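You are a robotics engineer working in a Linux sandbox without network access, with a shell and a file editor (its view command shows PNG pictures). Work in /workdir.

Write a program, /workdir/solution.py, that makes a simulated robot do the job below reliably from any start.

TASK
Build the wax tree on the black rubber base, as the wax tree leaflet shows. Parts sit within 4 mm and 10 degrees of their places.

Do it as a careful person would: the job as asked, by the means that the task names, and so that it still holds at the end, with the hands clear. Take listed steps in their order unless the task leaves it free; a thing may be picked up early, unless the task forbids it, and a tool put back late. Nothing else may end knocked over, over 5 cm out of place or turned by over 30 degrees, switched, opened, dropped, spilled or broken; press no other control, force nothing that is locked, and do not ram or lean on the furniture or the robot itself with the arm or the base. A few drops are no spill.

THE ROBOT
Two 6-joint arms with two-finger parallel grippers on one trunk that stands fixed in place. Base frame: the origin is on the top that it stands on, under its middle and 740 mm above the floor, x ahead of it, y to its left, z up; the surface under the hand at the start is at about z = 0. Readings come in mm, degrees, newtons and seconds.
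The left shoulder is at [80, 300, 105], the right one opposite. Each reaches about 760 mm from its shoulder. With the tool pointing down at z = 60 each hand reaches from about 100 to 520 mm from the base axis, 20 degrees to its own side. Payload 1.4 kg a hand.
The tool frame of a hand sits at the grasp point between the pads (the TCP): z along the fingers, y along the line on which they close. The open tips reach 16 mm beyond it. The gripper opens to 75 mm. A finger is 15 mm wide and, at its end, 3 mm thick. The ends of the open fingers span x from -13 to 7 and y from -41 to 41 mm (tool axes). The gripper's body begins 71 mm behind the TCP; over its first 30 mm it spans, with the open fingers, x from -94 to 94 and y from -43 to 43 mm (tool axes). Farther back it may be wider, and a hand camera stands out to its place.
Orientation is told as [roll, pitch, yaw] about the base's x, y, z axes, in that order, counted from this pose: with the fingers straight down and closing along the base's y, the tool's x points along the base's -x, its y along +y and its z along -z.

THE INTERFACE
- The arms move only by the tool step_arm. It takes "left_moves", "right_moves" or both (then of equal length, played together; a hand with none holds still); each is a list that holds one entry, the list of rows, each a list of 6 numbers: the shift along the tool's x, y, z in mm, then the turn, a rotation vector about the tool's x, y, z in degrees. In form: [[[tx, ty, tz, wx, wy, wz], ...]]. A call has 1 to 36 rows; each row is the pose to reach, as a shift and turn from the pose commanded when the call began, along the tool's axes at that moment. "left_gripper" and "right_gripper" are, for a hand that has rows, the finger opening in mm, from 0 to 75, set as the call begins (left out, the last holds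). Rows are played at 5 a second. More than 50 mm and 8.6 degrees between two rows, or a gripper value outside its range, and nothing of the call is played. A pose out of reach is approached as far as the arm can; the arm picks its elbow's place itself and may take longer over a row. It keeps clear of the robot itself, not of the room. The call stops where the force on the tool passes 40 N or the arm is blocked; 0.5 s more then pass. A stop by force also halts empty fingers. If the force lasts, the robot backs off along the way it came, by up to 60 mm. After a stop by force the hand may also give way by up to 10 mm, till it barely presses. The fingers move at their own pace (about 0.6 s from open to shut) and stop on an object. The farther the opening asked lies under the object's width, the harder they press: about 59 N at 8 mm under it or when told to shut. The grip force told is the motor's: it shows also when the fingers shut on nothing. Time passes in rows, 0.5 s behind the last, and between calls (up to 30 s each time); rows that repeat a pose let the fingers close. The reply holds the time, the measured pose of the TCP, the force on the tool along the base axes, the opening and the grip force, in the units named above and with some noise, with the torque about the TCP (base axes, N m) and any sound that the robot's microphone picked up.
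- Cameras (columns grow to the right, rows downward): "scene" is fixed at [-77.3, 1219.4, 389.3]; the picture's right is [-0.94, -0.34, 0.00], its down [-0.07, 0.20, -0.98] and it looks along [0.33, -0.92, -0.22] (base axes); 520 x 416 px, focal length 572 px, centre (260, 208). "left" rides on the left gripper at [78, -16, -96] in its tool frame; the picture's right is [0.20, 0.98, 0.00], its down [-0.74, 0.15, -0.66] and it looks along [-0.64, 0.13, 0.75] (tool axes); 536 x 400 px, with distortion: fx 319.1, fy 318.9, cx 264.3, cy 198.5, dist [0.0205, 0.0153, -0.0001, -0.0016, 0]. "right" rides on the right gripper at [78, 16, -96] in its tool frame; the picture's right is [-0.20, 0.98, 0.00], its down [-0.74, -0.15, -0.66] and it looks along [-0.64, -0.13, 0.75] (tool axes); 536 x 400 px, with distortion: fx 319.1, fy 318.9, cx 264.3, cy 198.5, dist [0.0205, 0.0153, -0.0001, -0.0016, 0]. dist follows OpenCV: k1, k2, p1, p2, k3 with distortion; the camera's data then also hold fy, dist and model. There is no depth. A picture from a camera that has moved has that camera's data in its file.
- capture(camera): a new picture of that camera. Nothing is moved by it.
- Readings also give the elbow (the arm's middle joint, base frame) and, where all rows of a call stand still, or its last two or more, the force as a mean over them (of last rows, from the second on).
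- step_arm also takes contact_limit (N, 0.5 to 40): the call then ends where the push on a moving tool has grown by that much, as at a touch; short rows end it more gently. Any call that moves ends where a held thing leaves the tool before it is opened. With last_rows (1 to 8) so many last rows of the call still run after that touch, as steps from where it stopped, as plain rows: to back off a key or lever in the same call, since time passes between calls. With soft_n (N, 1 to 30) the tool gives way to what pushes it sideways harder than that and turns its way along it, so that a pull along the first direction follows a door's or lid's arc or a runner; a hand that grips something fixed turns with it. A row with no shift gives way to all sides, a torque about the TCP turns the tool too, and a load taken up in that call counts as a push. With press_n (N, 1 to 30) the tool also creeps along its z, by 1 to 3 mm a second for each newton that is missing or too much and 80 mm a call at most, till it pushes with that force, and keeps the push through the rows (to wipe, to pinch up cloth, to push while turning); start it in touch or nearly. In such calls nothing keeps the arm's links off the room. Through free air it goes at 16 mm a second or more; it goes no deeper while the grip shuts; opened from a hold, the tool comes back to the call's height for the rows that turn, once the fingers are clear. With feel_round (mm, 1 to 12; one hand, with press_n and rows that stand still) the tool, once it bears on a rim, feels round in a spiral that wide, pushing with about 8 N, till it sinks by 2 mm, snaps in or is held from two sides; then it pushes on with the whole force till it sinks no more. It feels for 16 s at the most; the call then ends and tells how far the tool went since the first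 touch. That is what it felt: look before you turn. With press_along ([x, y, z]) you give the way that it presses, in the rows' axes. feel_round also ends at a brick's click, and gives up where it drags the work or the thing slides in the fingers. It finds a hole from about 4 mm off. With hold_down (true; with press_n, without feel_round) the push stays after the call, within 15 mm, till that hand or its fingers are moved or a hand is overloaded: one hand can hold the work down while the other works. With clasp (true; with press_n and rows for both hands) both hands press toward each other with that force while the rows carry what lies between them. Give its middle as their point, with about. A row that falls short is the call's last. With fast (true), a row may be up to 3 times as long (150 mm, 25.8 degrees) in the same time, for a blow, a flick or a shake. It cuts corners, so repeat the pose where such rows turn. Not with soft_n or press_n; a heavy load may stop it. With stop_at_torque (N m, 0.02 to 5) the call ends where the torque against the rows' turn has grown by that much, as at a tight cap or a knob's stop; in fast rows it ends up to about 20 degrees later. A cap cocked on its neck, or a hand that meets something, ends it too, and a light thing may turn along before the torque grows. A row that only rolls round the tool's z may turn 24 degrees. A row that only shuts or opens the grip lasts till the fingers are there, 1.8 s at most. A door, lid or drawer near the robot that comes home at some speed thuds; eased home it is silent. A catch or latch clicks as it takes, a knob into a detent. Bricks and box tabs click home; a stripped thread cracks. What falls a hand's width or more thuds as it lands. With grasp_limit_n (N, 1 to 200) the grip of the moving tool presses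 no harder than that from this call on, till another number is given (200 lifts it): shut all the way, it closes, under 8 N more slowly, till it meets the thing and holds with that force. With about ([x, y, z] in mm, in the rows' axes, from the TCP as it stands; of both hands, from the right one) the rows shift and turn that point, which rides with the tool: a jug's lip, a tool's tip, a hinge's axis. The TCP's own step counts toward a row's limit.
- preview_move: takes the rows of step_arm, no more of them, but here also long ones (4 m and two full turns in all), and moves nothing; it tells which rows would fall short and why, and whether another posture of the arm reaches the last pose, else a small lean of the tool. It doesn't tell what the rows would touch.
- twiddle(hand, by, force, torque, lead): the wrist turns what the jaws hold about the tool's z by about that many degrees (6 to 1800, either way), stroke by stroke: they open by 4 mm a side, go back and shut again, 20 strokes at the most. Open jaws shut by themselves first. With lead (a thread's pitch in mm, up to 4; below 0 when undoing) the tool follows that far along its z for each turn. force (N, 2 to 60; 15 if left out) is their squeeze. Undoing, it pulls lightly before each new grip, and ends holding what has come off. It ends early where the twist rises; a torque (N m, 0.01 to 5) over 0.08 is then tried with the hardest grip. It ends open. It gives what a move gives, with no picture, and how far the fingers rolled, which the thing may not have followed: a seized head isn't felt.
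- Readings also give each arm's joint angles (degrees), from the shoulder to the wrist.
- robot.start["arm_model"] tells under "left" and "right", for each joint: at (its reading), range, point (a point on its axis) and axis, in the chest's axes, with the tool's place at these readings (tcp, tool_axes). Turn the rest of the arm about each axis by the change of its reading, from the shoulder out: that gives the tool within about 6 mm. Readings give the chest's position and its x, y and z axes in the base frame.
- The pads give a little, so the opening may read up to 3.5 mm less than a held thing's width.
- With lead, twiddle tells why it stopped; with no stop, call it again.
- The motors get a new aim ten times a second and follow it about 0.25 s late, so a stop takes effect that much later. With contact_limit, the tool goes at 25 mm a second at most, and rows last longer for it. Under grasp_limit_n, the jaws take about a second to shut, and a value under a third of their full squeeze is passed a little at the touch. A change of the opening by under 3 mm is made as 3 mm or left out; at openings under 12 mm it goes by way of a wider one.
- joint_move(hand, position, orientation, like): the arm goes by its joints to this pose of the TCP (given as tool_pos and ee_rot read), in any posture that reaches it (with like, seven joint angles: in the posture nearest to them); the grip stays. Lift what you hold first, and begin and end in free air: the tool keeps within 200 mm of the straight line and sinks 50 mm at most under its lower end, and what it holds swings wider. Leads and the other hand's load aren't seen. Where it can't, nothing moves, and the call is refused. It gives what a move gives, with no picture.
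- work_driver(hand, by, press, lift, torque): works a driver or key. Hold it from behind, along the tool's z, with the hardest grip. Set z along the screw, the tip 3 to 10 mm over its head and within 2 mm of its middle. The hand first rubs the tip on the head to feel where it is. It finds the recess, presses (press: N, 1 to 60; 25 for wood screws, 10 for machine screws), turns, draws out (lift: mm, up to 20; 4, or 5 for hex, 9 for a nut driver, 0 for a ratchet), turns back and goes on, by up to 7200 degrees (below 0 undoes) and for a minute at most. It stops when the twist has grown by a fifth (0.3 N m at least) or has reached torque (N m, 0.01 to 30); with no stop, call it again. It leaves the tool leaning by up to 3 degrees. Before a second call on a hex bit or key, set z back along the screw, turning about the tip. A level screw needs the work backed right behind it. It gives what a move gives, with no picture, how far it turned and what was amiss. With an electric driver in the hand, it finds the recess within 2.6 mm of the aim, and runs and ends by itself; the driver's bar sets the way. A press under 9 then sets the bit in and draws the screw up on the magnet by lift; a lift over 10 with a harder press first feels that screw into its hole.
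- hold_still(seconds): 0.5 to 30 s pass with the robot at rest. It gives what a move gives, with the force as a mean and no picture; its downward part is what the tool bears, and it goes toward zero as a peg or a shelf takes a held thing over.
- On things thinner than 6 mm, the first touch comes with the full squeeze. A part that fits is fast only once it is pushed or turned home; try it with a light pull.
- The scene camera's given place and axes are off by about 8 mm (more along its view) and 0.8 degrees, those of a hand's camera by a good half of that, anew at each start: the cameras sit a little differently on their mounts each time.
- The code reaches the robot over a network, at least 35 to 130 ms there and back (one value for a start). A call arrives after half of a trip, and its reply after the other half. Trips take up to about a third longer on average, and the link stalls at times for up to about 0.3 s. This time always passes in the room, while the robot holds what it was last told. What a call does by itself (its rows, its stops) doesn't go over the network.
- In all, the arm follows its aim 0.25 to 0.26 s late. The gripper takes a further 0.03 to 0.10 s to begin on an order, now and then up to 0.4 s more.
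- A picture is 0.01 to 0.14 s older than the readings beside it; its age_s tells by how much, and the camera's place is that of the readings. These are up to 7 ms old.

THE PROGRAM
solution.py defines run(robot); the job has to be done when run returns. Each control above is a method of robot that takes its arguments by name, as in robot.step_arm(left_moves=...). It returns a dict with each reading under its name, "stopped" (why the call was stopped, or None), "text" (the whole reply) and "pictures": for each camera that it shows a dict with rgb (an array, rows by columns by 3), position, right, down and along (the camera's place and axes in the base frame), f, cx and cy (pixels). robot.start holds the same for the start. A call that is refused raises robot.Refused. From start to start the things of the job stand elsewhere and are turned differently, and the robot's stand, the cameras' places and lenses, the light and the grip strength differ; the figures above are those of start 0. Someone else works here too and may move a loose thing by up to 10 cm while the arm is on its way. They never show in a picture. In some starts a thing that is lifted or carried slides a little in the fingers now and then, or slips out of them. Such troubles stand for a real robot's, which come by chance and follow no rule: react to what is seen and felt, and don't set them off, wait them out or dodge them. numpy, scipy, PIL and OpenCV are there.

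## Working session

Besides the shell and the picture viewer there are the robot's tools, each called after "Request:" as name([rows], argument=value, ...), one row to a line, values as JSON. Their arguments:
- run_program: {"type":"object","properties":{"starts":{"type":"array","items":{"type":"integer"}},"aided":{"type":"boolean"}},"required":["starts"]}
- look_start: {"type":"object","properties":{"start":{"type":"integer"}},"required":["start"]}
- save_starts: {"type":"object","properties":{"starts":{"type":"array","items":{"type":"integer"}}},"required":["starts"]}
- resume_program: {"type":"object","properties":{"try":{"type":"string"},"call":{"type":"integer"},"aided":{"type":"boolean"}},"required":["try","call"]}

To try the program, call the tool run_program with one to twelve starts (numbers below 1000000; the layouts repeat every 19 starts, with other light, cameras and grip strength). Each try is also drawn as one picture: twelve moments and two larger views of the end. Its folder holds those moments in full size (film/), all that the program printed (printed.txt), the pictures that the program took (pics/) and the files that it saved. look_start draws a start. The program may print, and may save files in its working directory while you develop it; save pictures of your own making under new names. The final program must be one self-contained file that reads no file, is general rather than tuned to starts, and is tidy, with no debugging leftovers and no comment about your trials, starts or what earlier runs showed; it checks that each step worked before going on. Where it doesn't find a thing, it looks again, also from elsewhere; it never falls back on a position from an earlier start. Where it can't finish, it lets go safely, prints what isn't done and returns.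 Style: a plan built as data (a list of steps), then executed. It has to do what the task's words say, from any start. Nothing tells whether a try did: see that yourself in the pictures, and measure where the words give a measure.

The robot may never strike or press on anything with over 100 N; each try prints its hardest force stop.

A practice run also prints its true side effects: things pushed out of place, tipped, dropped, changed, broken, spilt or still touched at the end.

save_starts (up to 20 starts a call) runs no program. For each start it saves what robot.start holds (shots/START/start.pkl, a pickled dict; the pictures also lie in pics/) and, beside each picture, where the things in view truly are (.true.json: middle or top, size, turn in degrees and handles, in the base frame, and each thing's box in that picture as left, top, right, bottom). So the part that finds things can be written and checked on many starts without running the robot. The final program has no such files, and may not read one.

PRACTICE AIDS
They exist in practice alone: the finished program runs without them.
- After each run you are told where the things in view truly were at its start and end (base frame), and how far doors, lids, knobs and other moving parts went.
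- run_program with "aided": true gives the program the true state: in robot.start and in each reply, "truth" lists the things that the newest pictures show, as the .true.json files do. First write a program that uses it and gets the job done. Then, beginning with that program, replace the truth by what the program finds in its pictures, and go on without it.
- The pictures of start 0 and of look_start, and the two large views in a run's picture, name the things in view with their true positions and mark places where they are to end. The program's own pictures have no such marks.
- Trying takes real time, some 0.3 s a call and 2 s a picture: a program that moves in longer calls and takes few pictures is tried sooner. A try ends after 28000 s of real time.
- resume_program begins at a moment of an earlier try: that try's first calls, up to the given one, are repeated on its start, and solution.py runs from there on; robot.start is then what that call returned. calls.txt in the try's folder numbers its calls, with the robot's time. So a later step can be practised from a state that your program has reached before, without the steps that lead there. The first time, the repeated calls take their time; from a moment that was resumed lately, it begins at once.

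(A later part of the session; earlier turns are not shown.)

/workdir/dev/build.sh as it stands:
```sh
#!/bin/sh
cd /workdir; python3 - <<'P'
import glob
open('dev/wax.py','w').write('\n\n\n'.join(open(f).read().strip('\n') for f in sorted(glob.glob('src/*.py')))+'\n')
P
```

```bash
cd /workdir; sh dev/build.sh; wc dev/wax.py; sed -n 1,520p dev/wax.py
```

```text
  2077  13355 108157 dev/wax.py
"""Builds the wax tree on the rubber base.

The arms are soft and their readings are off by degrees, so all is done by eye: the outlines of the parts are fitted in
the hand cameras' pictures, one Kalman filter holds the parts' poses and the arms' errors, and a hand is nudged until the
part that it holds is seen to be in place. Lengths are in mm, angles in degrees.
"""
import itertools
from collections import Counter, namedtuple
from contextlib import suppress

import cv2
import numpy as np
from scipy.linalg import block_diag
from scipy.sparse.csgraph import dijkstra
from scipy.spatial import ConvexHull
from scipy.spatial.distance import cdist
from scipy.spatial.transform import Rotation


class Trouble(Exception):
    """A step did not work out."""


class Astray(Trouble):
    """A hand did not quite get to its goal."""


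# ---------------------------------------------------------------- geometry

X, Y, Z = np.eye(3)
RAD = np.pi / 180
norm, inv = np.linalg.norm, np.linalg.inv


def unit(v):
    return v / np.maximum(norm(v, axis=-1, keepdims=True), 1e-9)


def wrap(angle, period=360):
    return (angle + period / 2) % period - period / 2


def heading(v):
    return np.arctan2(v[..., 1], v[..., 0]) / RAD


def shift(v):
    T = np.eye(4)
    T[:3, 3] = v
    return T


def turn(v):
    """The pose for a rotation vector, or a stack of poses for many."""
    v = np.asarray(v, float) * RAD
    T = np.zeros(v.shape[:-1] + (4, 4))
    T[..., :3, :3], T[..., 3, 3] = cv2.Rodrigues(v)[0] if v.ndim == 1 else Rotation.from_rotvec(v).as_matrix(), 1
    return T


def motion(six):
    """The pose for a shift and a rotation vector."""
    T = turn(six[3:])
    T[:3, 3] = six[:3]
    return T


def six_of(T):
    return np.concatenate([T[..., :3, 3], Rotation.from_matrix(T[..., :3, :3]).as_rotvec() / RAD], axis=-1)


def carry(T, points):
    """Points moved by a pose, or by each pose of a stack."""
    if T.ndim == 2:
        return points @ T[:3, :3].T + T[:3, 3]
    return points @ T[:, :3, :3].transpose(0, 2, 1) + T[:, None, :3, 3]


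def adjoint(T):
    """Takes a small motion told in the frame T into the frame that T is told in."""
    R, (x, y, z) = T[:3, :3], T[:3, 3]
    A = np.zeros((6, 6))
    A[:3, :3] = A[3:, 3:] = R
    A[:3, 3:] = np.array([[0, -z, y], [z, 0, -x], [-y, x, 0]]) @ R * RAD
    return A


def lean(T):
    """Angle between a pose's z and the z of its frame."""
    return np.arccos(np.clip(T[..., 2, 2], -1, 1)) / RAD


def slanted(T):
    return bool(lean(T) > 5)


def fallen(T):
    return bool(lean(T) > 30)


def variance(sigmas):
    return np.diag(np.square(sigmas, dtype=float))


def shift_variance(way):
    return np.pad(np.outer(way, way), (0, 3))


def level_variance(T, sigmas):
    """The covariance in the axes of T for deviations that are told along the table's axes."""
    back = block_diag(T[:3, :3].T, T[:3, :3].T)
    return back @ variance(sigmas) @ back.T


def grid(*axes):
    return np.array(list(itertools.product(*axes)), float)


# ---------------------------------------------------------------- solids

class Shape:
    """A solid made of convex pieces, each given by its corners."""

    def __init__(self, pieces):
        self.points = np.vstack(pieces)
        bounds = np.cumsum([0] + [len(piece) for piece in pieces])
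        self.pieces = [slice(a, b) for a, b in zip(bounds, bounds[1:])]
        planes, ends, sides = [], [], []
        for piece in self.pieces:
            hull = ConvexHull(self.points[piece])
            normals = hull.equations[:, :3]
            face, other = np.repeat(np.arange(len(normals)), 3), hull.neighbors.ravel()
            crease = (face < other) & ((normals[face] * normals[other]).sum(1) < 1 - 1e-7)
            ends.append(hull.simplices[:, [[1, 2], [0, 2], [0, 1]]].reshape(-1, 2)[crease] + piece.start)
            sides.append(np.stack([normals[face[crease]], normals[other[crease]]], 1))
            planes.append(np.unique(hull.equations.round(5), axis=0))
        self.ends, self.sides = np.vstack(ends), np.vstack(sides)
        self.planes = np.vstack(planes).astype(np.float32)
        self.first_planes = np.cumsum([0] + [len(p) for p in planes[:-1]])
        self.middle = (self.points.min(0) + self.points.max(0)) / 2
        self.radius = norm(self.points - self.middle, axis=1).max()

    def hit(self, eye, rays):
        """How far each ray goes from the eye till it meets the solid."""
        reach = np.full(len(rays), np.inf)
        to = self.middle - eye
        near = to @ to - (rays @ to) ** 2 < self.radius ** 2
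        if near.any():
            rate = self.planes[:, :3] @ rays[near].T.astype(np.float32)
            rate[rate == 0] = 1e-9
            t = -(self.planes @ np.r_[eye, 1]).astype(np.float32)[:, None] / rate
            enter = np.maximum.reduceat(np.where(rate < 0, t, 0), self.first_planes)
            leave = np.minimum.reduceat(np.where(rate > 0, t, np.inf), self.first_planes)
            reach[near] = np.where(enter < leave, enter, np.inf).min(0)
        return reach

    def outline(self, eye, step, grazing):
        """Points on the pieces' outlines, `step` radians apart as the eye sees them, and their outward normals.
        A flat top is left out if it is seen at less than the grazing angle."""
        a, b = self.points[self.ends[:, 0]], self.points[self.ends[:, 1]]
        facing = (self.sides * unit(eye - a)[:, None]).sum(2)
        on = (facing.prod(1) < 0) & ~((self.sides[..., 2] > 0.9999) & (facing > 0) & (facing < grazing)).any(1)
        a, b = a[on], b[on]
        across = np.cross(unit(a - eye), unit(b - eye))
        outward = unit(across) * np.sign((across * self.sides[on].sum(1)).sum(1))[:, None]
        length = norm(across, axis=1)
        total = np.cumsum(length)
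        at = np.arange(step / 2, length.sum() - 1e-9, step)
        i = np.searchsorted(total, at)
        share = ((total[i] - at) / length[i])[:, None]
        return a[i] * share + b[i] * (1 - share), outward[i]

    def wire(self, step):
        """Points along all edges, no farther apart than a step."""
        points = [np.linspace(a, b, 2 + int(norm(a - b) / step)) for a, b in self.points[self.ends]]
        return np.unique(np.vstack(points).round(3), axis=0)

    def distance(self, points):
        """A lower bound of each point's distance from the solid."""
        beyond = self.planes[:, :3] @ points.T.astype(np.float32) + self.planes[:, 3:]
        return np.min([piece.max(0) for piece in np.split(beyond, self.first_planes[1:])], axis=0)


def lathe(profile, sides=20):
    angles = np.arange(sides) * 2 * np.pi / sides
    widen = 1 + (np.pi / sides) ** 2 / 6
    return np.array([[widen * r * np.cos(a), widen * r * np.sin(a), z] for r, z in profile for a in angles])


def slab(polygon, half):
    return np.array([[x, y, z] for x, z in polygon for y in (-half, half)])


def bevelled(outer, inner, half, bevel):
    return np.vstack([slab(outer, half - bevel), slab(inner, half)])


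def arc(radius, height, angles):
    return np.c_[radius * np.sin(np.radians(angles)), height - radius * np.cos(np.radians(angles))]


def band(outer, inner, half, bevel):
    inset = unit(outer - inner) * bevel
    pairs = [slice(i, i + 2) for i in range(len(outer) - 1)]
    return [bevelled(np.r_[outer[p], inner[p]], np.r_[(outer - inset)[p], (inner + inset)[p]], half, bevel) for p in pairs]


# ---------------------------------------------------------------- the kit
# A part's frame has its origin at the part's lower end and its z upward along the tree; flat parts lie in its x-z plane.

Kind = namedtuple('Kind', 'colour shape balls period foot lying grips depth')
Grip = namedtuple('Grip', 'height width headings cost')
Kind.__doc__ = """balls: spheres that wrap it; period: the turn after which it looks the same (0: round); foot: its height
where it is kept; lying: its tilts and rolls when it has fallen over; depth: how far it slides into or onto its seat."""

SPOKES = [turn(72 * k * Z) for k in range(5)]
CUP_CIRCLE = 31
ALL_ROUND = ()
SHEET = shift(44.5 * Z) @ turn(-60 * Y)  # the leaflet is told by the black disc in its lower right corner
SHEET_CORNERS = carry(SHEET, np.array([(-51, -85, 0), (251, -85, 0), (251, 335, 0), (-51, 335, 0)]))
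LEAFLET = Shape([np.r_[SHEET_CORNERS, grid([168], (-85, 335), [0])]])


def peg(top):
    return lathe([(5, top - 12), (5, top - 1.5), (3.7, top)])


def stem(top):
    return lathe([(1.5, 0), (2.05, 0.7), (2.05, top)], 12)


def wheel_pieces():
    cup = lathe([(5, 0), (5, 12.4)], 16) + CUP_CIRCLE * Y
    spoke = carry(turn(-90 * X), lathe([(2.75, 7), (2.75, 28)], 12)) + 3 * Z
    return [lathe([(9.5, 0), (9.5, 46)], 28), peg(57)] + [carry(T, piece) for T in SPOKES for piece in (cup, spoke)]


def ring_pieces():
    angles = np.linspace(0, 360, 21)
    head = bevelled(grid((-5.56, 5.56), (34.94, 37.56)), grid((-5.15, 5.15), (35.35, 37.15)), 4.18, 0.41)
    return [stem(15.8), head] + band(arc(11.05, 25.84, angles), arc(8.73, 25.84, angles), 3.02, 0.69)


def crescent_pieces():
    span = np.linspace(-1, 1, 13)
    return [stem(15.7)] + band(arc(11.51, 26.2, 110.9 * span), arc(7.49, 27.56, 102.5 * span), 2.91, 0.31)


def drop_pieces():
    side = [(6.79, 18.4), (8.6, 24.52), (7.15, 27.83)]
    polygon = np.array([(0, 14.17), (0, 37.74)] + side + [(-x, z) for x, z in side])
    return [stem(16.2), bevelled(polygon, polygon - 0.5 * unit(polygon - [0, 24]), 2.93, 0.5)]


def star_pieces():
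    rays = [slab(np.r_[arc(16.6, 30.1, [a]), arc(7.5, 30.1, [a - 36, a + 36, a + 180])], 2.9) for a in range(180, 540, 72)]
    return [lathe([(9.5, 0), (9.5, 15.2)], 28), lathe([(4, 14), (4, 30)], 12)] + rays


def mirrored(balls):
    return np.array([(side * x, 0, z, radius) for x, z, radius in balls for side in ((-1, 1) if x else (0,))], float)


def pattern(colour, pieces, balls, face_height, widest_height, width):
    grips = [Grip(face_height, 6, (0, 180), 0), Grip(widest_height, width, (90, 270), 25)]
    return Kind(colour, Shape(pieces), mirrored(balls + [(0, 3, 3), (0, 10, 4)]), 180, 5, [(90, 0), (71, 90)], grips, 9)


KINDS = {
    'base': Kind('black', Shape([lathe([(55.2, 0), (55.2, 18)], 64), lathe([(14, 17), (9, 26)])]),
                 np.array([(0, 0, 15, 12)] + [(x, y, 7, 13) for x, y in arc(45, 0, range(0, 360, 24))]), 0, 0, [], [], 0),
    'leaflet': Kind('black', Shape([carry(SHEET, lathe([(34.5, 0), (34.5, 0.1)], 48))]),
                    np.c_[np.vstack(np.linspace(SHEET_CORNERS[:3], SHEET_CORNERS[1:], 9)), [8] * 27], 360, 0, [], [], 0),
    'button': Kind('red', Shape([lathe([(3.8, 0), (4.95, 1.4), (4.95, 19)]), lathe([(9.5, 18), (9.5, 30)], 28), peg(41)]),
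                   mirrored([(0, 6, 6.5), (0, 24, 11), (0, 36, 6)]), 0, 0, [(90, 0)],
                   [Grip(25, 19, ALL_ROUND, 0), Grip(32, 19, ALL_ROUND, 8)], 18),
    'wheel': Kind('red', Shape(wheel_pieces()),
                  np.array([(0, 0, z, 10.5) for z in (9, 19, 29, 40)] + [(0, 0, 52, 6)]
                           + [(*carry(T, CUP_CIRCLE * Y + 6 * Z), 7.5) for T in SPOKES]), 72, 0, [(120, 0)],
                  [Grip(34, 19, ALL_ROUND, 0), Grip(44, 19, ALL_ROUND, 5)], 11),
    'star': Kind('pink', Shape(star_pieces()), mirrored([(0, 8, 11), (6, 22, 7), (9, 33, 7), (0, 41, 6)]), 180, 0,
                 [(90, 0), (97, 35), (97, -35)],
                 [Grip(29, 7, (0, 180), 0), Grip(9, 19, (-22, 22, 158, 202), 8), Grip(33, 30, (90, 270), 20)], 11),
    'ring': pattern('blue', ring_pieces(), [(5.5, 21, 6), (5.5, 32, 6)], 28, 25.8, 22),
    'crescent': pattern('green', crescent_pieces(), [(8, 26, 5), (4, 19, 5)], 21.5, 26, 23),
    'drop': pattern('yellow', drop_pieces(), [(4, 23, 5.5), (0, 32, 5.5)], 25, 24.5, 17),
}
BOARD = Shape([grid((-15, 15), (-15, 15), (0, 15.5))])  # the bit of its board round a pattern's stem


# ---------------------------------------------------------------- the arms' build
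# Joints, from the foot out: swing, shoulder, elbow, wrist pitch, wrist side, roll.

FEET = {'left': (60, 300, 0), 'right': (60, -300, 0)}
LOWEST, HIGHEST = np.array([-145, -85, 25, -88, -88, -118]), np.array([145, 115, 173, 88, 88, 118])
STIFFNESS = np.array([80, 80, 80, 10, 10, 10]) * RAD  # N m for a degree
SWING, SHOULDER = np.eye(6)[:2]
FINGERS_DOWN = np.diag([-1.0, 1, -1, 1])
PINCH = np.array([-1, 0, 9])  # the point between the pads that holds a part


def finger(side):
    """A finger with its pad at y = 0, from sections of (front z, back x, back z, inner and outer y at front and back)."""
    sections = [(14.79, -5.99, 14.79, -0.36, 2.92, -0.36, 3.07), (-11.83, -30.14, -11.83, 0.91, 7.63, 0.91, 7.36),
                (-52.33, -82.61, -69.66, 2.84, 24.46, 3.67, 32.03), (-55, -80, -60, 2.97, 25.4, 3.2, 12)]
    corners = [[(6.4, a, z), (6.4, b, z), (x, c, back), (x, d, back)] for z, x, back, a, b, c, d in sections]
    return Shape([np.array(a + b) * [1, side, 1] for a, b in zip(corners, corners[1:])])


FINGERS = {side: finger(side) for side in (-1, 1)}
PALM = Shape([slab([(9, -58), (-94, -69), (-94, -100), (9, -100)], 56)])
HAND = Shape([PALM.points, grid((60, 104), (-30, 30), (-84, -122)), grid((-120, 0), (-40, 40), (-100, -200))])
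SELF_BALLS = np.array([(x, side * y, z, r) for side in (-1, 1)  # the robot keeps these off the axes of its own links
                       for x, y, z, r in [(84, 14, -115, 53), (-14, 45, -77, 62), (-4, 44, -6, 46)]])


def forward(joints):
    """The tool's pose in the frame of the foot, and the places of shoulder, elbow and the two wrist joints."""
    swing, shoulder, elbow, pitch, side, roll = np.moveaxis(np.radians(joints), -1, 0)[..., None]
    out, across = np.cos(swing) * X + np.sin(swing) * Y, np.cos(swing) * Y - np.sin(swing) * X

    def way(angle):
        return np.sin(angle) * out + np.cos(angle) * Z

    wrist, level = way(shoulder + elbow + pitch), way(shoulder + elbow + pitch + np.pi / 2)
    links = [105.05 * Z + 20 * out, 264 * way(shoulder), 252.24 * way(shoulder + elbow - 13.76 * RAD), 74 * wrist]
    knots = np.cumsum(np.stack(links, -2), -2)
    z, sideways = np.cos(side) * wrist + np.sin(side) * across, np.cos(side) * across - np.sin(side) * wrist
    x, y = np.cos(roll) * level + np.sin(roll) * sideways, np.cos(roll) * sideways - np.sin(roll) * level
    T = np.zeros(x.shape[:-1] + (4, 4))
    T[..., :3, :] = np.stack([x, y, z, knots[..., 3, :] + 44 * x + 166.3 * z], -1)
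    T[..., 3, 3] = 1
    return T, knots


def inverse(T):
    """The joints for tool poses in the frame of the foot; for a pose too far away the elbow is outside its range."""
    x, z = T[..., :3, 0], T[..., :3, 2]
    centre = T[..., :3, 3] - 44 * x - 166.3 * z - 105.05 * Z
    out = unit(centre * [1, 1, 0])
    across = np.cross(Z, out)
    slope = np.arctan2((z * out).sum(-1), z[..., 2]) % (2 * np.pi)
    level = np.cos(slope)[..., None] * out - np.sin(slope)[..., None] * Z
    roll = np.arctan2((x * np.cross(z, level)).sum(-1), (x * level).sum(-1))
    far, high = (centre * out).sum(-1) - 74 * np.sin(slope) - 20, centre[..., 2] - 74 * np.cos(slope)
    cosine = (far ** 2 + high ** 2 - 264 ** 2 - 252.24 ** 2) / (2 * 264 * 252.24)
    bend = np.arccos(np.clip(cosine, -1, 1))
    shoulder = np.arctan2(far, high) - np.arctan2(252.24 * np.sin(bend), 264 + 252.24 * cosine)
    elbow = bend + 13.76 * RAD
    side = np.arcsin(np.clip((z * across).sum(-1), -1, 1))
    return np.stack([heading(out) * RAD, shoulder, elbow, slope - shoulder - elbow, side, roll], -1) / RAD


def leeway(joints):
    """About how many degrees are left till a joint's range ends or the hand meets its own arm."""
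    T, knots = forward(joints)
    balls = np.einsum('...ij,kj->...ki', T[..., :3, :3], SELF_BALLS[:, :3]) + T[..., None, :3, 3] - knots[..., :1, :]
    left = np.minimum(joints - LOWEST, HIGHEST - joints).min(-1)
    for link, girth in (knots[..., 1:2, :] - knots[..., :1, :], 0), (-knots[..., :1, :], 11):
        along = np.clip((balls * link).sum(-1) / (link * link).sum(-1), 0, 1)[..., None]
        left = np.minimum(left, (norm(balls - along * link, axis=-1) - SELF_BALLS[:, 3] - girth).min(-1) / 3)
    return left


def jacobian(joints):
    """The tool's motion in its own axes for a degree of each joint."""
    T = forward(joints + 0.01 * np.eye(7, 6, -1))[0]
    return six_of(inv(T[0]) @ T[1:]).T / 0.01


def weight_torque(joints):
    T, knots = forward(joints + 0.01 * np.eye(7, 6, -1))
    energy = 9.81e-3 * (knots[..., 2] @ [0.7, 1.2, 0.725, 0.625] + 0.75 * T[:, 2] @ [-40, 0, -95, 1])
    return (energy[1:] - energy[0]) / (0.01 * RAD)


def friction(joints):
    """By how many degrees each joint trails its aim, as it turns backward and as it turns forward."""
    load = weight_torque(joints) / STIFFNESS
    return np.array([0.45, 0.48, 0.5, 0.78, 0.66, 0.78]) + 0.15 * np.abs(load) + np.outer([-0.025, 0.025], load)


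def raised(joints, height):
    """The joints that have the pads higher up; the hand tips as far as it must to get there."""
    pinch = forward(joints)[0] @ shift(PINCH)
    across = carry(turn(joints[0] * Z), Y) @ pinch[:3, :3]
    tips = np.arange(-30, 31, 2)
    options = inverse(shift(height * Z) @ pinch @ turn(np.outer(tips, across)) @ shift(-PINCH))
    return options[np.argmax(np.minimum(leeway(options), 3) - np.abs(tips) / 100)]


def grasp_pose(height, yaw, tilt):
    """The tool's pose when it pinches an upright axis at a height; a positive tilt lowers the camera."""
    return shift(height * Z) @ turn(np.multiply.outer(yaw, Z)) @ turn(np.multiply.outer(tilt, -Y)) @ FINGERS_DOWN @ shift(-PINCH)


# ---------------------------------------------------------------- what is believed

class Belief:
    """An extended Kalman filter; each frame owns some rows of its covariance."""

    def __init__(self):
        self.frames = []
        self.spread = np.zeros((0, 0))

    def add(self, frame, spread):
        frame.rows = len(self.spread) + np.arange(len(spread))
        self.frames.append(frame)
        self.spread = block_diag(self.spread, spread)

    def remove(self, frame):
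        self.frames.remove(frame)
        self.spread = np.delete(np.delete(self.spread, frame.rows, 0), frame.rows, 1)
        for other in self.frames:
            if other.rows[0] > frame.rows[0]:
                other.rows = other.rows - len(frame.rows)

    def measure(self, sensitivity, surprise, noise):
        shared = sensitivity @ self.spread
        gain = np.linalg.solve(shared @ sensitivity.T + noise, shared).T
        self.spread -= gain @ shared
        self.spread = (self.spread + self.spread.T) / 2
        step = gain @ surprise
        for frame in self.frames:
            frame.correct(step[frame.rows])


class Frame:
    """An uncertain pose that rides on another frame, or on the table if it has no parent."""

    def __init__(self, belief, parent, pose, spread):
        self.belief, self.parent, self.pose = belief, parent, pose
        self.effect = np.eye(6)
        belief.add(self, spread)

    def correct(self, step):
        self.pose = self.pose @ motion(step)

    def place(self):
        return self.parent.place() @ self.pose if self.parent else self.pose

    def sensitivity(self):
        """How this frame moves, in its own axes, with each unknown of the filter."""
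        if self.parent:
            rates = adjoint(inv(self.pose)) @ self.parent.sensitivity()
        else:
            rates = np.zeros((6, len(self.belief.spread)))
        rates[:, self.rows] += self.effect
        return rates

    def seen_from(self, other):
        """This frame's pose in another one, and that pose's sensitivity."""
        if other is None:
            return self.place(), self.sensitivity()
        pose = inv(other.place()) @ self.place()
        return pose, self.sensitivity() - adjoint(inv(pose)) @ other.sensitivity()

    def loosen(self, spread):
        self.belief.spread[np.ix_(self.rows, self.rows)] += spread

    def attach(self, parent):
        self.pose, rates = self.seen_from(parent)
        self.parent = parent
        spread = self.belief.spread
        spread[self.rows] = rates @ spread
        spread[:, self.rows] = spread @ rates.T


class Tool(Frame):
    """The tool's true pose. A joint is off by a fixed angle, by its give and its play under load, and by chance."""

    CHANCE = np.array([0.12, 0.07, 0.07, 0.09, 0.09, 0.1])

    def __init__(self, belief, foot):
        sigmas = np.r_[2, 1, 1, 2.5, 2.5, 4, [0.02] * 3, [0.05] * 3, [0.1] * 6, self.CHANCE]
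        super().__init__(belief, foot, np.eye(4), variance(sigmas))
        self.errors = np.outer([0, -0.05, -0.08, 0], np.ones(6))
        self.joints, self.causes = np.zeros(6), np.ones((4, 6))

    def offset(self):
        return (self.errors * self.causes).sum(0)

    def correct(self, step):
        self.errors += step.reshape(4, 6)
        self.pose = forward(self.joints + self.offset())[0]

    def doubt(self):
        self.loosen(variance(np.r_[[0.03] * 6, [0] * 12, self.CHANCE]))

    def follow(self, joints, aim):
        """Takes the joints' readings after a move."""
        load = weight_torque(joints) / STIFFNESS + aim - joints
        self.joints, self.causes[1], self.causes[2] = joints, load, np.tanh(load / 0.3)
        self.errors[3] = 0
        chance, spread = self.rows[18:], self.belief.spread
        spread[chance] = 0
        spread[:, chance] = 0
        self.loosen(variance(np.r_[[0.015] * 6, [0] * 12, self.CHANCE]))
        self.pose = forward(joints + self.offset())[0]
        self.effect = np.tile(jacobian(joints + self.offset()), 4) * self.causes.ravel()


class Thing(Frame):
    """A part of the kit. It lies loose, rides on a tool, or sits on another thing."""

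    APART = np.cos(13 * RAD)

    def __init__(self, belief, name, pose, spread):
        super().__init__(belief, None, pose, spread)
        self.name = name
        self.sights, self.misses = [], []  # directions, well apart, in which it was seen, and has been missed since
        self.tries = []  # the tool's poses on it in which a hand has set out to take it

    @property
    def kind(self):
        return KINDS[self.name]

    @property
    def checked(self):
        return len(self.sights) > 1
```

```bash
cd /workdir; sed -n 520,1010p dev/wax.py
```

```text
        return len(self.sights) > 1

    @property
    def proven(self):
        return self.parent is not None or self.checked

    def note(self, directions, eye):
        way = unit(self.middle() - eye)
        if all(way @ before < self.APART for before in directions):
            directions.append(way)

    def stack(self):
        """This thing and those that it sits on."""
        return [self] + (self.parent.stack() if isinstance(self.parent, Thing) else [])

    def come_to_rest(self):
        """Notes that a part of the trunk, left alone, stands straight on the axis of what bears it."""
        straight, which = shift(self.pose[2, 3] * Z) @ turn(heading(self.pose[:3, 0]) * Z), [0, 1, 3, 4]
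        self.belief.measure(np.eye(len(self.belief.spread))[self.rows[which]], six_of(inv(self.pose) @ straight)[which],
                            variance([0.5, 0.5, 0.7, 0.7]))

    def middle(self):
        return carry(self.place(), self.kind.shape.middle)

    def balls(self):
        return np.c_[carry(self.place(), self.kind.balls[:, :3]), self.kind.balls[:, 3]]


# ---------------------------------------------------------------- pictures

COLOURS = {  # the hues at which a likeness sets in, is full, wanes and ends; the saturations at which it sets in and is full
    'red': ((338, 348, 369, 380), (0.15, 0.5)), 'pink': ((285, 315, 345, 356), (0.07, 0.3)),
    'yellow': ((33, 43, 62, 80), (0.15, 0.55)), 'green': ((60, 95, 155, 185), (0.07, 0.33)),
    'blue': ((180, 205, 245, 300), (0.12, 0.4))}

Solid = namedtuple('Solid', 'colour shape pose')
Fit = namedtuple('Fit', 'pose information pull share count')


class Lens:
    def __init__(self, data):
        self.focal = np.array([data['f'], data.get('fy', data['f'])])
        self.centre = np.array([data['cx'], data['cy']]) - 0.4
        self.distortion = np.array(data.get('dist', np.zeros(5)), float)
        self.size = np.array(data['rgb'].shape[1::-1])

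    def pixels(self, points):
        x, y = np.moveaxis(points[..., :2] / np.maximum(points[..., 2:], 1), -1, 0)
        k1, k2, p1, p2, k3 = self.distortion
        r = np.minimum(x * x + y * y, 1.5)
        swell = 1 + r * (k1 + r * (k2 + r * k3)) + np.clip(2 * p1 * y + 2 * p2 * x, -0.02, 0.02)
        return np.stack([x * swell + p2 * r, y * swell + p1 * r], -1) * self.focal + self.centre

    def ray(self, pixel):
        ray = Z.copy()
        for _ in range(4):
            ray[:2] += (pixel - self.pixels(ray)) / self.focal
        return ray

    def shows(self, pixels, margin):
        return ((pixels > margin) & (pixels < self.size - 1 - margin)).all(-1)

    def paint(self, solids):
        canvas = np.zeros(self.size[::-1], np.uint8)
        for _, shape, pose in solids:
            points = carry(pose, shape.points)
            corners = (8 * self.pixels(points)).astype(np.int32)
            for piece in shape.pieces:
                if points[piece, 2].min() > 15:
                    cv2.fillConvexPoly(canvas, cv2.convexHull(corners[piece]), 1, shift=3)
        return canvas


def grown(mask, pixels):
    return cv2.dilate(mask, cv2.getStructuringElement(cv2.MORPH_ELLIPSE, (2 * pixels + 1,) * 2))


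def sample(image, pixels):
    return cv2.remap(image, pixels.astype(np.float32), None, cv2.INTER_LINEAR, borderMode=cv2.BORDER_REPLICATE)


class Picture(Lens):
    """A picture in which solids, posed in the camera's frame, are fitted by their outlines."""

    FEWEST = 7  # points of an outline

    def __init__(self, data):
        super().__init__(data)
        tints = unit(data['rgb'][::8, ::8].reshape(-1, 3) + 1.0) * 3 ** 0.5
        greys = tints[np.argsort(np.ptp(tints, axis=1))[:len(tints) * 3 // 4]]
        self.rgb = (data['rgb'] / np.median(greys, axis=0)).astype(np.float32)
        hue, saturation, value = cv2.split(cv2.cvtColor(cv2.GaussianBlur(self.rgb, (0, 0), 0.7), cv2.COLOR_RGB2HSV))
        chroma = saturation * value
        self.grey = chroma < 0.22 * value
        self.likeness = {'black': -4 * np.log(value + 10)}
        self.masks = {'black': np.float32((value < 0.42 * np.percentile(value[::4, ::4], 70)) & (chroma < 16))}
        for colour, (hues, (pale, full)) in COLOURS.items():
            by_hue = np.interp(range(361), hues, (0, 1, 1, 0), period=360).astype(np.float32)[hue.astype(int)]
            self.likeness[colour] = by_hue * np.clip((chroma / (value + 8) - pale) / (full - pale), 0, 1)
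            self.masks[colour] = np.float32(self.likeness[colour] > 0.55)

    def contour(self, solid, others):
        """The points of a solid's outline, in its own frame, that stand out clearly, and their normals."""
        colour, shape, pose = solid
        grazing = 0.4 * (colour == 'blue')  # from low down, the top of a ring looks grey
        points, normals = shape.outline(inv(pose)[:3, 3], (2 + shape.radius / 50) / self.focal[0], grazing)
        seen = carry(pose, points)
        keep = np.flatnonzero((seen[:, 2] > 25) & self.shows(self.pixels(seen), 5))
        for other in [solid] + others:
            sight, outward = unit(seen[keep]), normals[keep] @ pose[:3, :3].T / self.focal[0]
            rays = unit(np.vstack([sight + pixels * outward for pixels in (0.3, 2.5, -2)]))
            eye = inv(other.pose)
            reach = other.shape.hit(eye[:3, 3], rays @ eye[:3, :3].T).reshape(3, -1)
            hidden = (reach < norm(seen[keep], axis=1)).any(0) & (other is not solid)
            blends = np.isfinite(reach[:2]).any(0) & (other.colour == colour)
            keep = keep[~hidden & ~blends]
        return points[keep], normals[keep]

    def project(self, pose, points, normals):
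        """Pixels and normals of outline points, and how far each moves along its normal as the solid moves."""
        seen = carry(pose, points)
        pixels = self.pixels(seen)
        outward = unit(self.pixels(seen + 0.1 * normals @ pose[:3, :3].T) - pixels)
        scaled = outward * self.focal
        slope = np.c_[scaled, -(scaled * seen[:, :2]).sum(1) / seen[:, 2]] / seen[:, 2:] @ pose[:3, :3]
        return pixels, outward, np.c_[slope, np.cross(points, slope) * RAD]

    def edges(self, colour, pixels, outward, reach):
        """How far along each normal the colour ends, and whether it does so within reach."""
        def profile(image, start, steps):
            return sample(image, pixels[:, None] + outward[:, None] * (start[:, None] + steps)[..., None])

        steps = np.arange(-reach - 2, reach + 2.1, 0.5)
        middles, start = steps[2:-2], np.zeros(len(pixels))
        if colour == 'black':
            inside = -np.sqrt(profile(self.rgb, start, steps).mean(2)) / 5
        else:
            inside = profile(self.likeness[colour], start, steps)
        drop = inside[:, :-4] - inside[:, 4:]
        offset, found = middles[(drop * (2 * reach + 1 - np.abs(middles))).argmax(1)], drop.max(1) > 0.18
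        steps = np.arange(-2.5, 2.6, 0.5)
        for _ in range(2):
            colours = profile(self.rgb, offset, steps)
            colours *= (colours / (colours.mean((1, 2), keepdims=True) + 1)) ** 0.4 / 1.4  # blur favours the bright side
            if colour == 'yellow':  # in shade it differs from wood and red wax by little but its hue
                hue = unit(np.cross(colours[:, 0].mean(0), np.ones(3)))
                colours += 2 * colours @ np.outer(hue, hue)
            if colour != 'black':
                colours -= 0.8 * colours.mean(2, keepdims=True)
            contrast = colours[:, 0] - colours[:, -1]
            fall = np.maximum(((colours[:, :-2] - colours[:, 2:]) * unit(contrast)[:, None]).sum(2), 0) ** 3 + 1e-6
            offset = offset + fall @ steps[1:-1] / fall.sum(1)
        return offset + (0.15 if colour == 'black' else 0.07), found & (norm(contrast, axis=1) > 12)

    def search(self, solid, points, normals, spread):
        """The pose, among those that the covariance allows, at which the outline best encloses the colour."""
        pixels, outward, rates = self.project(solid.pose, points, normals)
        drift = np.stack([self.pixels(carry(solid.pose @ motion(step), points)) - pixels for step in np.eye(6)])
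        few = slice(None, None, 1 + len(points) // 90)
        root = np.linalg.cholesky(spread)
        doubt = norm(rates @ root, axis=1).mean()
        draws = np.random.default_rng(0).normal(size=(1500, 6))
        draws[0] = 0
        best = np.zeros(6)
        for scale, count in (1.3, 1500), (0.5, 600), (0.2, 300), (0.1, 200):
            blur = np.clip(doubt * scale / 6, 0.8, 5)
            mask = cv2.GaussianBlur(self.likeness[solid.colour], (0, 0), blur)
            tried = best + scale * draws[:count]
            moved = pixels[few] + np.tensordot(tried @ root.T, drift[:, few], 1)
            step = (1 + blur) * outward[few]
            score = np.clip(sample(mask, moved - step) - sample(mask, moved + step), -0.5, 1).mean(1)
            best = tried[np.argmax(score - 0.004 * (tried ** 2).sum(1))]
        return solid.pose @ motion(root @ best)

    def fit(self, solid, spread, others, search=False):
        """Fits a solid whose pose is known up to a covariance. Gives None if too little of it is in view."""
        spread = spread + 1e-6 * np.eye(6)
        prior, pose = inv(spread), solid.pose
        points, normals = self.contour(solid, others)
        if search and len(points) >= self.FEWEST:
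            pose = self.search(solid, points, normals, spread)
        traced = solid.pose
        for reach in (5, 4, 3, 2, 2) if search else (4, 3, 2):
            if np.abs(six_of(inv(traced) @ pose)).max() > 2:
                traced = pose
                points, normals = self.contour(solid._replace(pose=pose), others)
            if len(points) < self.FEWEST:
                return None
            pixels, outward, rates = self.project(pose, points, normals)
            offset, found = self.edges(solid.colour, pixels, outward, reach)
            weight = found / (1 + (offset / (0.12 * reach ** 2)) ** 2) / 0.5 ** 2
            rates, gone = np.c_[rates, np.ones(len(rates))], six_of(inv(solid.pose) @ pose)
            table = (rates.T * weight) @ np.c_[rates, offset + rates[:, :6] @ gone]
            table = table[:6] - np.outer(table[:6, 6], table[6]) / (table[6, 6] + 0.15 ** -2)  # edges share a bias
            information, pull = table[:, :6], table[:, 7]
            step = np.linalg.solve(information + prior, pull)
            pose = solid.pose @ motion(step)
        hits = found & (np.abs(offset - rates[:, :6] @ (step - gone)) < 1)
        shaded = (sample(self.rgb, (pixels - 2 * outward)[None])[0].max(1) < 40) & (solid.colour != 'black')
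        return Fit(pose, information, pull, hits.mean() / (1 - min(np.mean(shaded & ~hits), 0.2)), len(points))

    def match(self, solid, evidence, box):
        """Slides a solid's silhouette over a box of the picture. Gives the best score, up to 1, and that shift."""
        silhouette = self.paint([solid])
        x, y, width, height = cv2.boundingRect(silhouette)
        left, top, box_width, box_height, area = box
        if not 0.35 * area < cv2.countNonZero(silhouette) < 2.5 * area:
            return 0, np.zeros(2)
        inside = np.pad(silhouette[y:y + height, x:x + width], 4)
        rim = grown(inside, 4) - grown(inside, 1)
        kernel = (inside / inside.sum() - rim / rim.sum()).astype(np.float32)
        size = np.maximum([box_width, box_height], [width, height]) + np.abs([box_width - width, box_height - height]) + 16
        corner = np.array([left + box_width // 2, top + box_height // 2]) - size // 2
        window = cv2.warpAffine(evidence, np.c_[np.eye(2), -corner], tuple(size.tolist()))
        _, score, _, at = cv2.minMaxLoc(cv2.matchTemplate(window, kernel, cv2.TM_CCORR))
        return score, corner + at + 4 - (x, y)


# ---------------------------------------------------------------- moving an arm

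class Arm:
    KICK = np.array([2, 1.45, 1.4, 1.35, 1.5, 1.35])  # a jerk of one row stirs a joint at this many times its friction
    YIELD = np.array([0.45, 0.65, 0.65, 0.45, 0.4, 0.4])  # and the joint follows this share of the rest
    FINEST = np.array([0.08, 0.2, 0.2, 0.06, 0.06, 0.06])  # give or take this much

    def __init__(self, robot, side, belief):
        self.robot, self.side, self.stand = robot, side, shift(FEET[side])
        data = robot.start['pictures'][side]
        eye = shift(data['position'])
        eye[:3, :3] = Rotation.from_matrix(np.c_[data['right'], data['down'], data['along']]).as_matrix()
        self.foot = Frame(belief, None, self.stand, variance([2, 2, 3, 0.7, 0.9, 0.01]))
        self.tool = Tool(belief, self.foot)
        self.camera = Frame(belief, self.tool, inv(self.told(robot.start)) @ eye, variance([3, 3, 5, 0.4, 0.4, 0.4]))
        self.lens = Lens(data)
        self.kicks, self.drags, self.strays = np.array([self.KICK, self.KICK]), np.ones((2, 6)), np.zeros(6)
        self.mate, self.held, self.deliveries, self.finger_fits, self.trail = None, None, 0, 0, []
        self.aim = inverse(inv(self.stand) @ self.told(robot.start))
        self.read(robot.start)

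    def told(self, reply):
        pose = shift(reply[f'{self.side}_tool_pos'])
        pose[:3, :3] = Rotation.from_euler('xyz', reply[f'{self.side}_ee_rot'], degrees=True).as_matrix()
        return pose @ FINGERS_DOWN

    def read(self, reply):
        """Takes the joints from their own readings and from the tool's, which together are finer than either."""
        self.angles, self.opening = list(reply[f'{self.side}_joint angles']), reply[f'{self.side}_opening']
        self.force = np.array(reply[f'{self.side}_contact_force'])
        mirror = 1 if self.side == 'right' else -1
        rough = (np.delete(self.angles, 2) - [0, 0, 0, 0, 90, 0]) * [mirror, 1, 1, 1, -mirror, mirror]
        weights = np.repeat([0.3, 0.75], 3)
        miss = six_of(inv(self.stand @ forward(rough)[0]) @ self.told(reply)) * weights
        rates = jacobian(rough) * weights[:, None]
        self.joints = rough + np.linalg.solve(rates.T @ rates + np.eye(6), rates.T @ miss)
        self.tool.follow(self.joints, self.aim)

    def solve(self, poses):
        """The readings at which the tool truly has these poses."""
        return inverse(inv(self.foot.place()) @ poses) - self.tool.offset()

    def poses(self, joints):
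        return self.foot.place() @ forward(joints + self.tool.offset())[0]

    def rates(self, point):
        """How a point of the tool moves and turns, along the table's axes, for a degree of each joint."""
        frame = self.tool.place() @ shift(point)
        return adjoint(shift(-frame[:3, 3]) @ self.tool.place()) @ jacobian(self.joints + self.tool.offset())

    def solids(self):
        tool = self.tool.place()
        fingers = [Solid('black', shape, tool @ shift(side * self.opening / 2 * Y)) for side, shape in FINGERS.items()]
        return fingers + [Solid('black', PALM, tool)]

    def settle(self):
        """Sets the aim to where the arm is, so that rows count from a known pose."""
        pose = self.stand @ forward(self.joints)[0]
        angles = Rotation.from_matrix((pose @ FINGERS_DOWN)[:3, :3]).as_euler('xyz', degrees=True)
        with suppress(self.robot.Refused):
            reply = self.robot.joint_move(hand=self.side, position=pose[:3, 3].tolist(), orientation=angles.tolist(), like=self.angles)
            self.aim = self.joints
            self.read(reply)

    def play(self, rows, opening=None, **options):
        """Plays rows of joint angles, with more rows between those that lie too far apart."""
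        rows = np.vstack([self.aim, *rows])
        poses = forward(rows)[0]
        steps = six_of(inv(poses[:-1]) @ poses[1:])
        parts = 1 + np.maximum(norm(steps[:, :3], axis=1) / 47, norm(steps[:, 3:], axis=1) / 8.2).astype(int)
        rows = np.vstack([np.linspace(a, b, n + 1)[1:] for a, b, n in zip(rows, rows[1:], parts)])
        if opening is not None:
            options[f'{self.side}_gripper'] = float(opening)
        for chunk in np.array_split(rows, -(-len(rows) // 36)):
            moves = six_of(inv(forward(self.aim)[0]) @ forward(chunk)[0])
            reply = self.robot.step_arm(**{f'{self.side}_moves': [moves.tolist()]}, **options)
            self.aim = chunk[-1]
            self.read(reply)
            if reply['stopped'] or 'out of reach' in reply['text']:
                for arm in (self, self.mate) if reply['stopped'] else [self]:  # a stop ends the commands of both arms
                    arm.aim = arm.joints
                    arm.settle()
                raise Trouble(reply['stopped'] or f'the {self.side} arm does not reach its goal')

    def grip(self, opening, **options):
        self.play([self.aim] * 2, opening, **options)

    def lead(self, joints, way):
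        """How far the aim has to be ahead of joints that are to move in a way."""
        back, forth = friction(joints) * self.drags
        return np.where(way > 0, forth, -back) * (way != 0)

    def course(self, goal, pace, straight):
        """The rows that lead to a posture, on the shortest way for the joints or for the tool."""
        way = goal - self.joints
        poses = forward(np.linspace(self.joints, goal, 9))[0]
        steps = 8 * six_of(inv(poses[:-1]) @ poses[1:])
        count = 2 + int(max(norm(steps[:, :3], axis=1).max() / 26, norm(steps[:, 3:], axis=1).max() / 5) / pace)
        halfway = inverse(poses[0] @ motion(six_of(inv(poses[0]) @ poses[-1]) / 2))
        bow = 4 * (halfway - self.joints - way / 2) * straight
        shares = (1 - np.cos(np.linspace(0, np.pi, count + 1)[1:, None])) / 2
        slopes = way + (1 - 2 * shares) * bow
        return self.joints + shares * (way + (1 - shares) * bow) + self.lead(goal, slopes * (np.abs(slopes) > 0.3))

    def glide(self, goal, opening=None, pace=1.0, straight=False):
        """Goes to a posture, and learns from where the joints stop how much they drag."""
        rows = self.course(goal, pace, straight)
        self.play([rows, rows[-1], goal], opening)
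        self.strays[:] = 0
        short, lead = goal - self.joints, rows[-1] - goal
        if norm(jacobian(goal) @ short / np.repeat([25, 4], 3)) > 1:
            self.settle()
            raise Trouble(f'the {self.side} arm fell short')
        lesson = np.clip(short * lead / (lead ** 2 + 0.01), -0.4, 0.4)
        self.drags = np.clip(self.drags + 0.2 * lesson * [lead < 0, lead > 0], 0.5, 2)

    def lift(self, height):
        self.glide(raised(self.joints, height), pace=0.4, straight=True)

    def press(self, goal, point, force):
        """Goes to a posture nearby and bears down at a point of the tool. Then it lets up and stays where it is."""
        lead = -force * self.rates(point)[2] / (1000 * RAD * STIFFNESS)
        rows = self.course(goal, 0.15, False)
        self.play([rows, rows[-1] + lead / 2] + [rows[-1] + lead] * 2)
        self.play([self.joints])

    def sink(self, point, depth):
        """Lowers a point of the tool by the shoulder alone, on a known arc, while friction locks the other joints."""
        self.nudge(-SHOULDER * depth / self.rates(point)[2, 1])

    def nudge(self, change):
        """Turns joints by a little. Small turns are made as jerks, whose size is learnt from how far the joints follow."""
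        start, sign, size = self.joints, np.sign(change), np.abs(change)
        jerked, which = size < 0.6, ((sign > 0).astype(int), np.arange(6))
        lag, lead = friction(start)[which], self.lead(start, change * ~jerked)
        first = np.where(jerked, sign * (self.kicks[which] * lag + size / self.YIELD), lead + 0.7 * change)
        self.play([start + row for row in [first] + [lead + change] * (0 if jerked.all() else 3) + [change]])
        followed = (self.joints - start) * sign
        lesson = np.clip(0.4 * (size - followed) / self.YIELD, -0.3, 0.3) / lag + 0.08 * (followed < 0.04)
        self.kicks[which] = np.clip(self.kicks[which] + lesson * jerked * (size > 0), 0.6, 2.8)
        self.strays += 0.5 * (np.abs(followed - size) - self.strays) * jerked * (size > 0)

    def strictness(self, point, tolerance):
        """Like `rates`, in tolerances; a shift sideways counts as it will be when the shoulder has made up the height."""
        rates = self.rates(point)
        slant = rates[:, 1] / rates[2, 1] * [1, 1, 0, 1, 1, 1]
        return (rates - np.outer(slant, rates[2])) / np.array(tolerance)[:, None]

    def mend(self, goal, rates):
        """Nudges the arm toward a posture by those few joints that promise the most, and rather not by those that have
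        strayed lately. Tells whether any nudge promised a gain."""
        error = rates @ (goal - self.joints)
        chosen = grid(*[(0, 1)] * 6)
        changes = chosen * (np.linalg.pinv(rates * chosen[:, None]) @ error)
        scatter = chosen * np.clip(0.06 + 0.35 * np.abs(changes), self.FINEST, 0.25) * norm(rates, axis=0)
        left = ((error - changes @ rates.T) ** 2).sum(1)
        costs = left + left ** 2 / 8 + (scatter ** 2).sum(1)
        gainful, wary = costs < costs[0], chosen @ (np.maximum(self.strays - 0.2, 0) * norm(rates, axis=0)) ** 2
        if not gainful.any():
            return False
        change = changes[gainful][(costs + wary)[gainful].argmin()]
        if leeway(self.joints + change) < 0:
            raise Trouble(f'the {self.side} arm does not reach that far')
        self.nudge(change / max(1, np.abs(change).max() / 4))
        return True


# ---------------------------------------------------------------- seeing

class Ground:
    """A map of where the table has been seen to be bare. Elsewhere there may be boards, blocks and bars."""

    CELL, CLUTTER = 4, 18
    XS, YS = np.arange(0, 680, CELL), np.arange(-520, 760, CELL)
    POINTS = grid(XS, YS, [0])

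    def __init__(self):
        self.bare, self.margins = np.zeros(len(self.POINTS)), np.full(len(self.POINTS), -np.inf)

    def note(self, picture, camera, hidden):
        seen = carry(inv(camera), self.POINTS)
        pixels, far = picture.pixels(seen), norm(seen, axis=1)
        shown = picture.shows(pixels, 1) & (seen[:, 2] > 1) & (far < min(2.5 * camera[2, 3], 450))
        column, row = pixels[shown].round().astype(int).T
        grey = picture.grey[row, column]
        trust = 0.5 * (1 - hidden[row, column]) * np.where(grey, 1, (camera[2, 3] / far[shown]) ** 3)  # low views miss spots behind things
        self.bare[shown] += trust * (grey - self.bare[shown])
        bare = np.uint8(self.bare > 0.3).reshape(len(self.XS), -1)
        outside, inside = (cv2.distanceTransform(mask, cv2.DIST_L2, 5).ravel() for mask in (bare, 1 - bare))
        self.margins = self.CELL * (outside - inside)

    def height(self, points, berths):
        """How high each point has to be to give the clutter a berth."""
        cells = ((points - self.POINTS[0]) / self.CELL).round().astype(int)
        margins = self.margins[np.ravel_multi_index((cells[..., 0], cells[..., 1]), (len(self.XS), len(self.YS)), 'clip')]
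        return np.interp(margins - berths, (-8, 12), (1, 0)) * (self.CLUTTER + berths / 3)


class World:
    """The arms and the things that their cameras have found."""

    BOARD_TOP = 14
    SHOVE = [4, 4, 0.05, 0.1, 0.1, 6]  # how a thing may move on the table,
    WOBBLE = [0.3, 0.3, 0.6, 3, 3, 4]  # in its seat,
    SLIDE = [3, 0.5, 3, 3, 9, 3]  # and in the fingers, along the tool's axes

    def __init__(self, robot):
        self.robot, self.belief, self.ground, self.things = robot, Belief(), Ground(), []
        left, right = self.arms = [Arm(robot, side, self.belief) for side in FEET]
        left.mate, right.mate = right, left
        self.losses = []  # where things have gone missing
        self.bearings = []  # directions in which the right camera has seen things that the left one found

    def oriented(self, arm):
        """Whether an arm knows its place well enough not to take a pattern for its neighbour."""
        return arm is self.arms[0] or len(self.bearings) > 2

    def loose(self, name):
        """The things of a name that lie on their own and were seen there from two places."""
        return [thing for thing in self.things if thing.name == name and not thing.parent and thing.proven]

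    def borne(self, thing):
        return [other for other in self.things if thing in other.stack()[1:]]

    def load(self, arm):
        return [thing for thing in self.things if arm.held in thing.stack()]

    @staticmethod
    def slide(thing, sigmas):
        """The covariance for a held thing that shifts and turns between the pads, along the tool's axes."""
        effect = adjoint(inv(thing.pose) @ shift(PINCH))
        return effect @ variance(sigmas) @ effect.T

    def jolt(self, thing):
        """The covariance for how a thing may have moved on its own, if it is not where it was."""
        if isinstance(thing.parent, Tool):
            return self.slide(thing, self.SLIDE)
        if thing.parent:
            return variance(self.WOBBLE)
        steady = not thing.kind.foot and not slanted(thing.pose)
        return level_variance(thing.pose, self.SHOVE) + (not steady) * variance(self.WOBBLE)

    def forget(self, thing):
        for each in [each for each in self.things if thing in each.stack()]:
            self.losses += [each.middle()] * each.proven
            self.things.remove(each)
            self.belief.remove(each)

    def solids(self, arm):
        """The solids of the hands, and of each thing that may be in view, in the frame of an arm's camera."""
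        back = inv(arm.camera.place())

        def in_view(solid):
            middle = carry(solid.pose, solid.shape.middle)
            return (np.abs(middle[:2]) < middle[2] * arm.lens.centre / arm.lens.focal + 1.3 * solid.shape.radius).all()

        hands = [solid._replace(pose=back @ solid.pose) for each in self.arms for solid in each.solids()]
        things = {thing: Solid(thing.kind.colour, thing.kind.shape, back @ thing.place()) for thing in self.things}
        return list(filter(in_view, hands)), {thing: solid for thing, solid in things.items() if in_view(solid)}

    def capture(self, arm):
        return Picture(self.robot.capture(camera=arm.side)['pictures'][arm.side])

    def learn(self, rates, fit, floor):
        """The measurement that a fit amounts to, where it is no better than a floor; and how surprising it is."""
        strength, axes = np.linalg.eigh(fit.information)
        axes, strength = axes[:, strength > 1e-3].T, strength[strength > 1e-3]
        sensitivity, surprise = axes @ rates, axes @ fit.pull / strength
        noise = np.diag(1 / strength) + axes @ floor @ axes.T
        oddness = surprise @ np.linalg.solve(sensitivity @ self.belief.spread @ sensitivity.T + noise, surprise)
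        return (sensitivity, surprise, noise), oddness

    def find_fingers(self, picture, arm):
```

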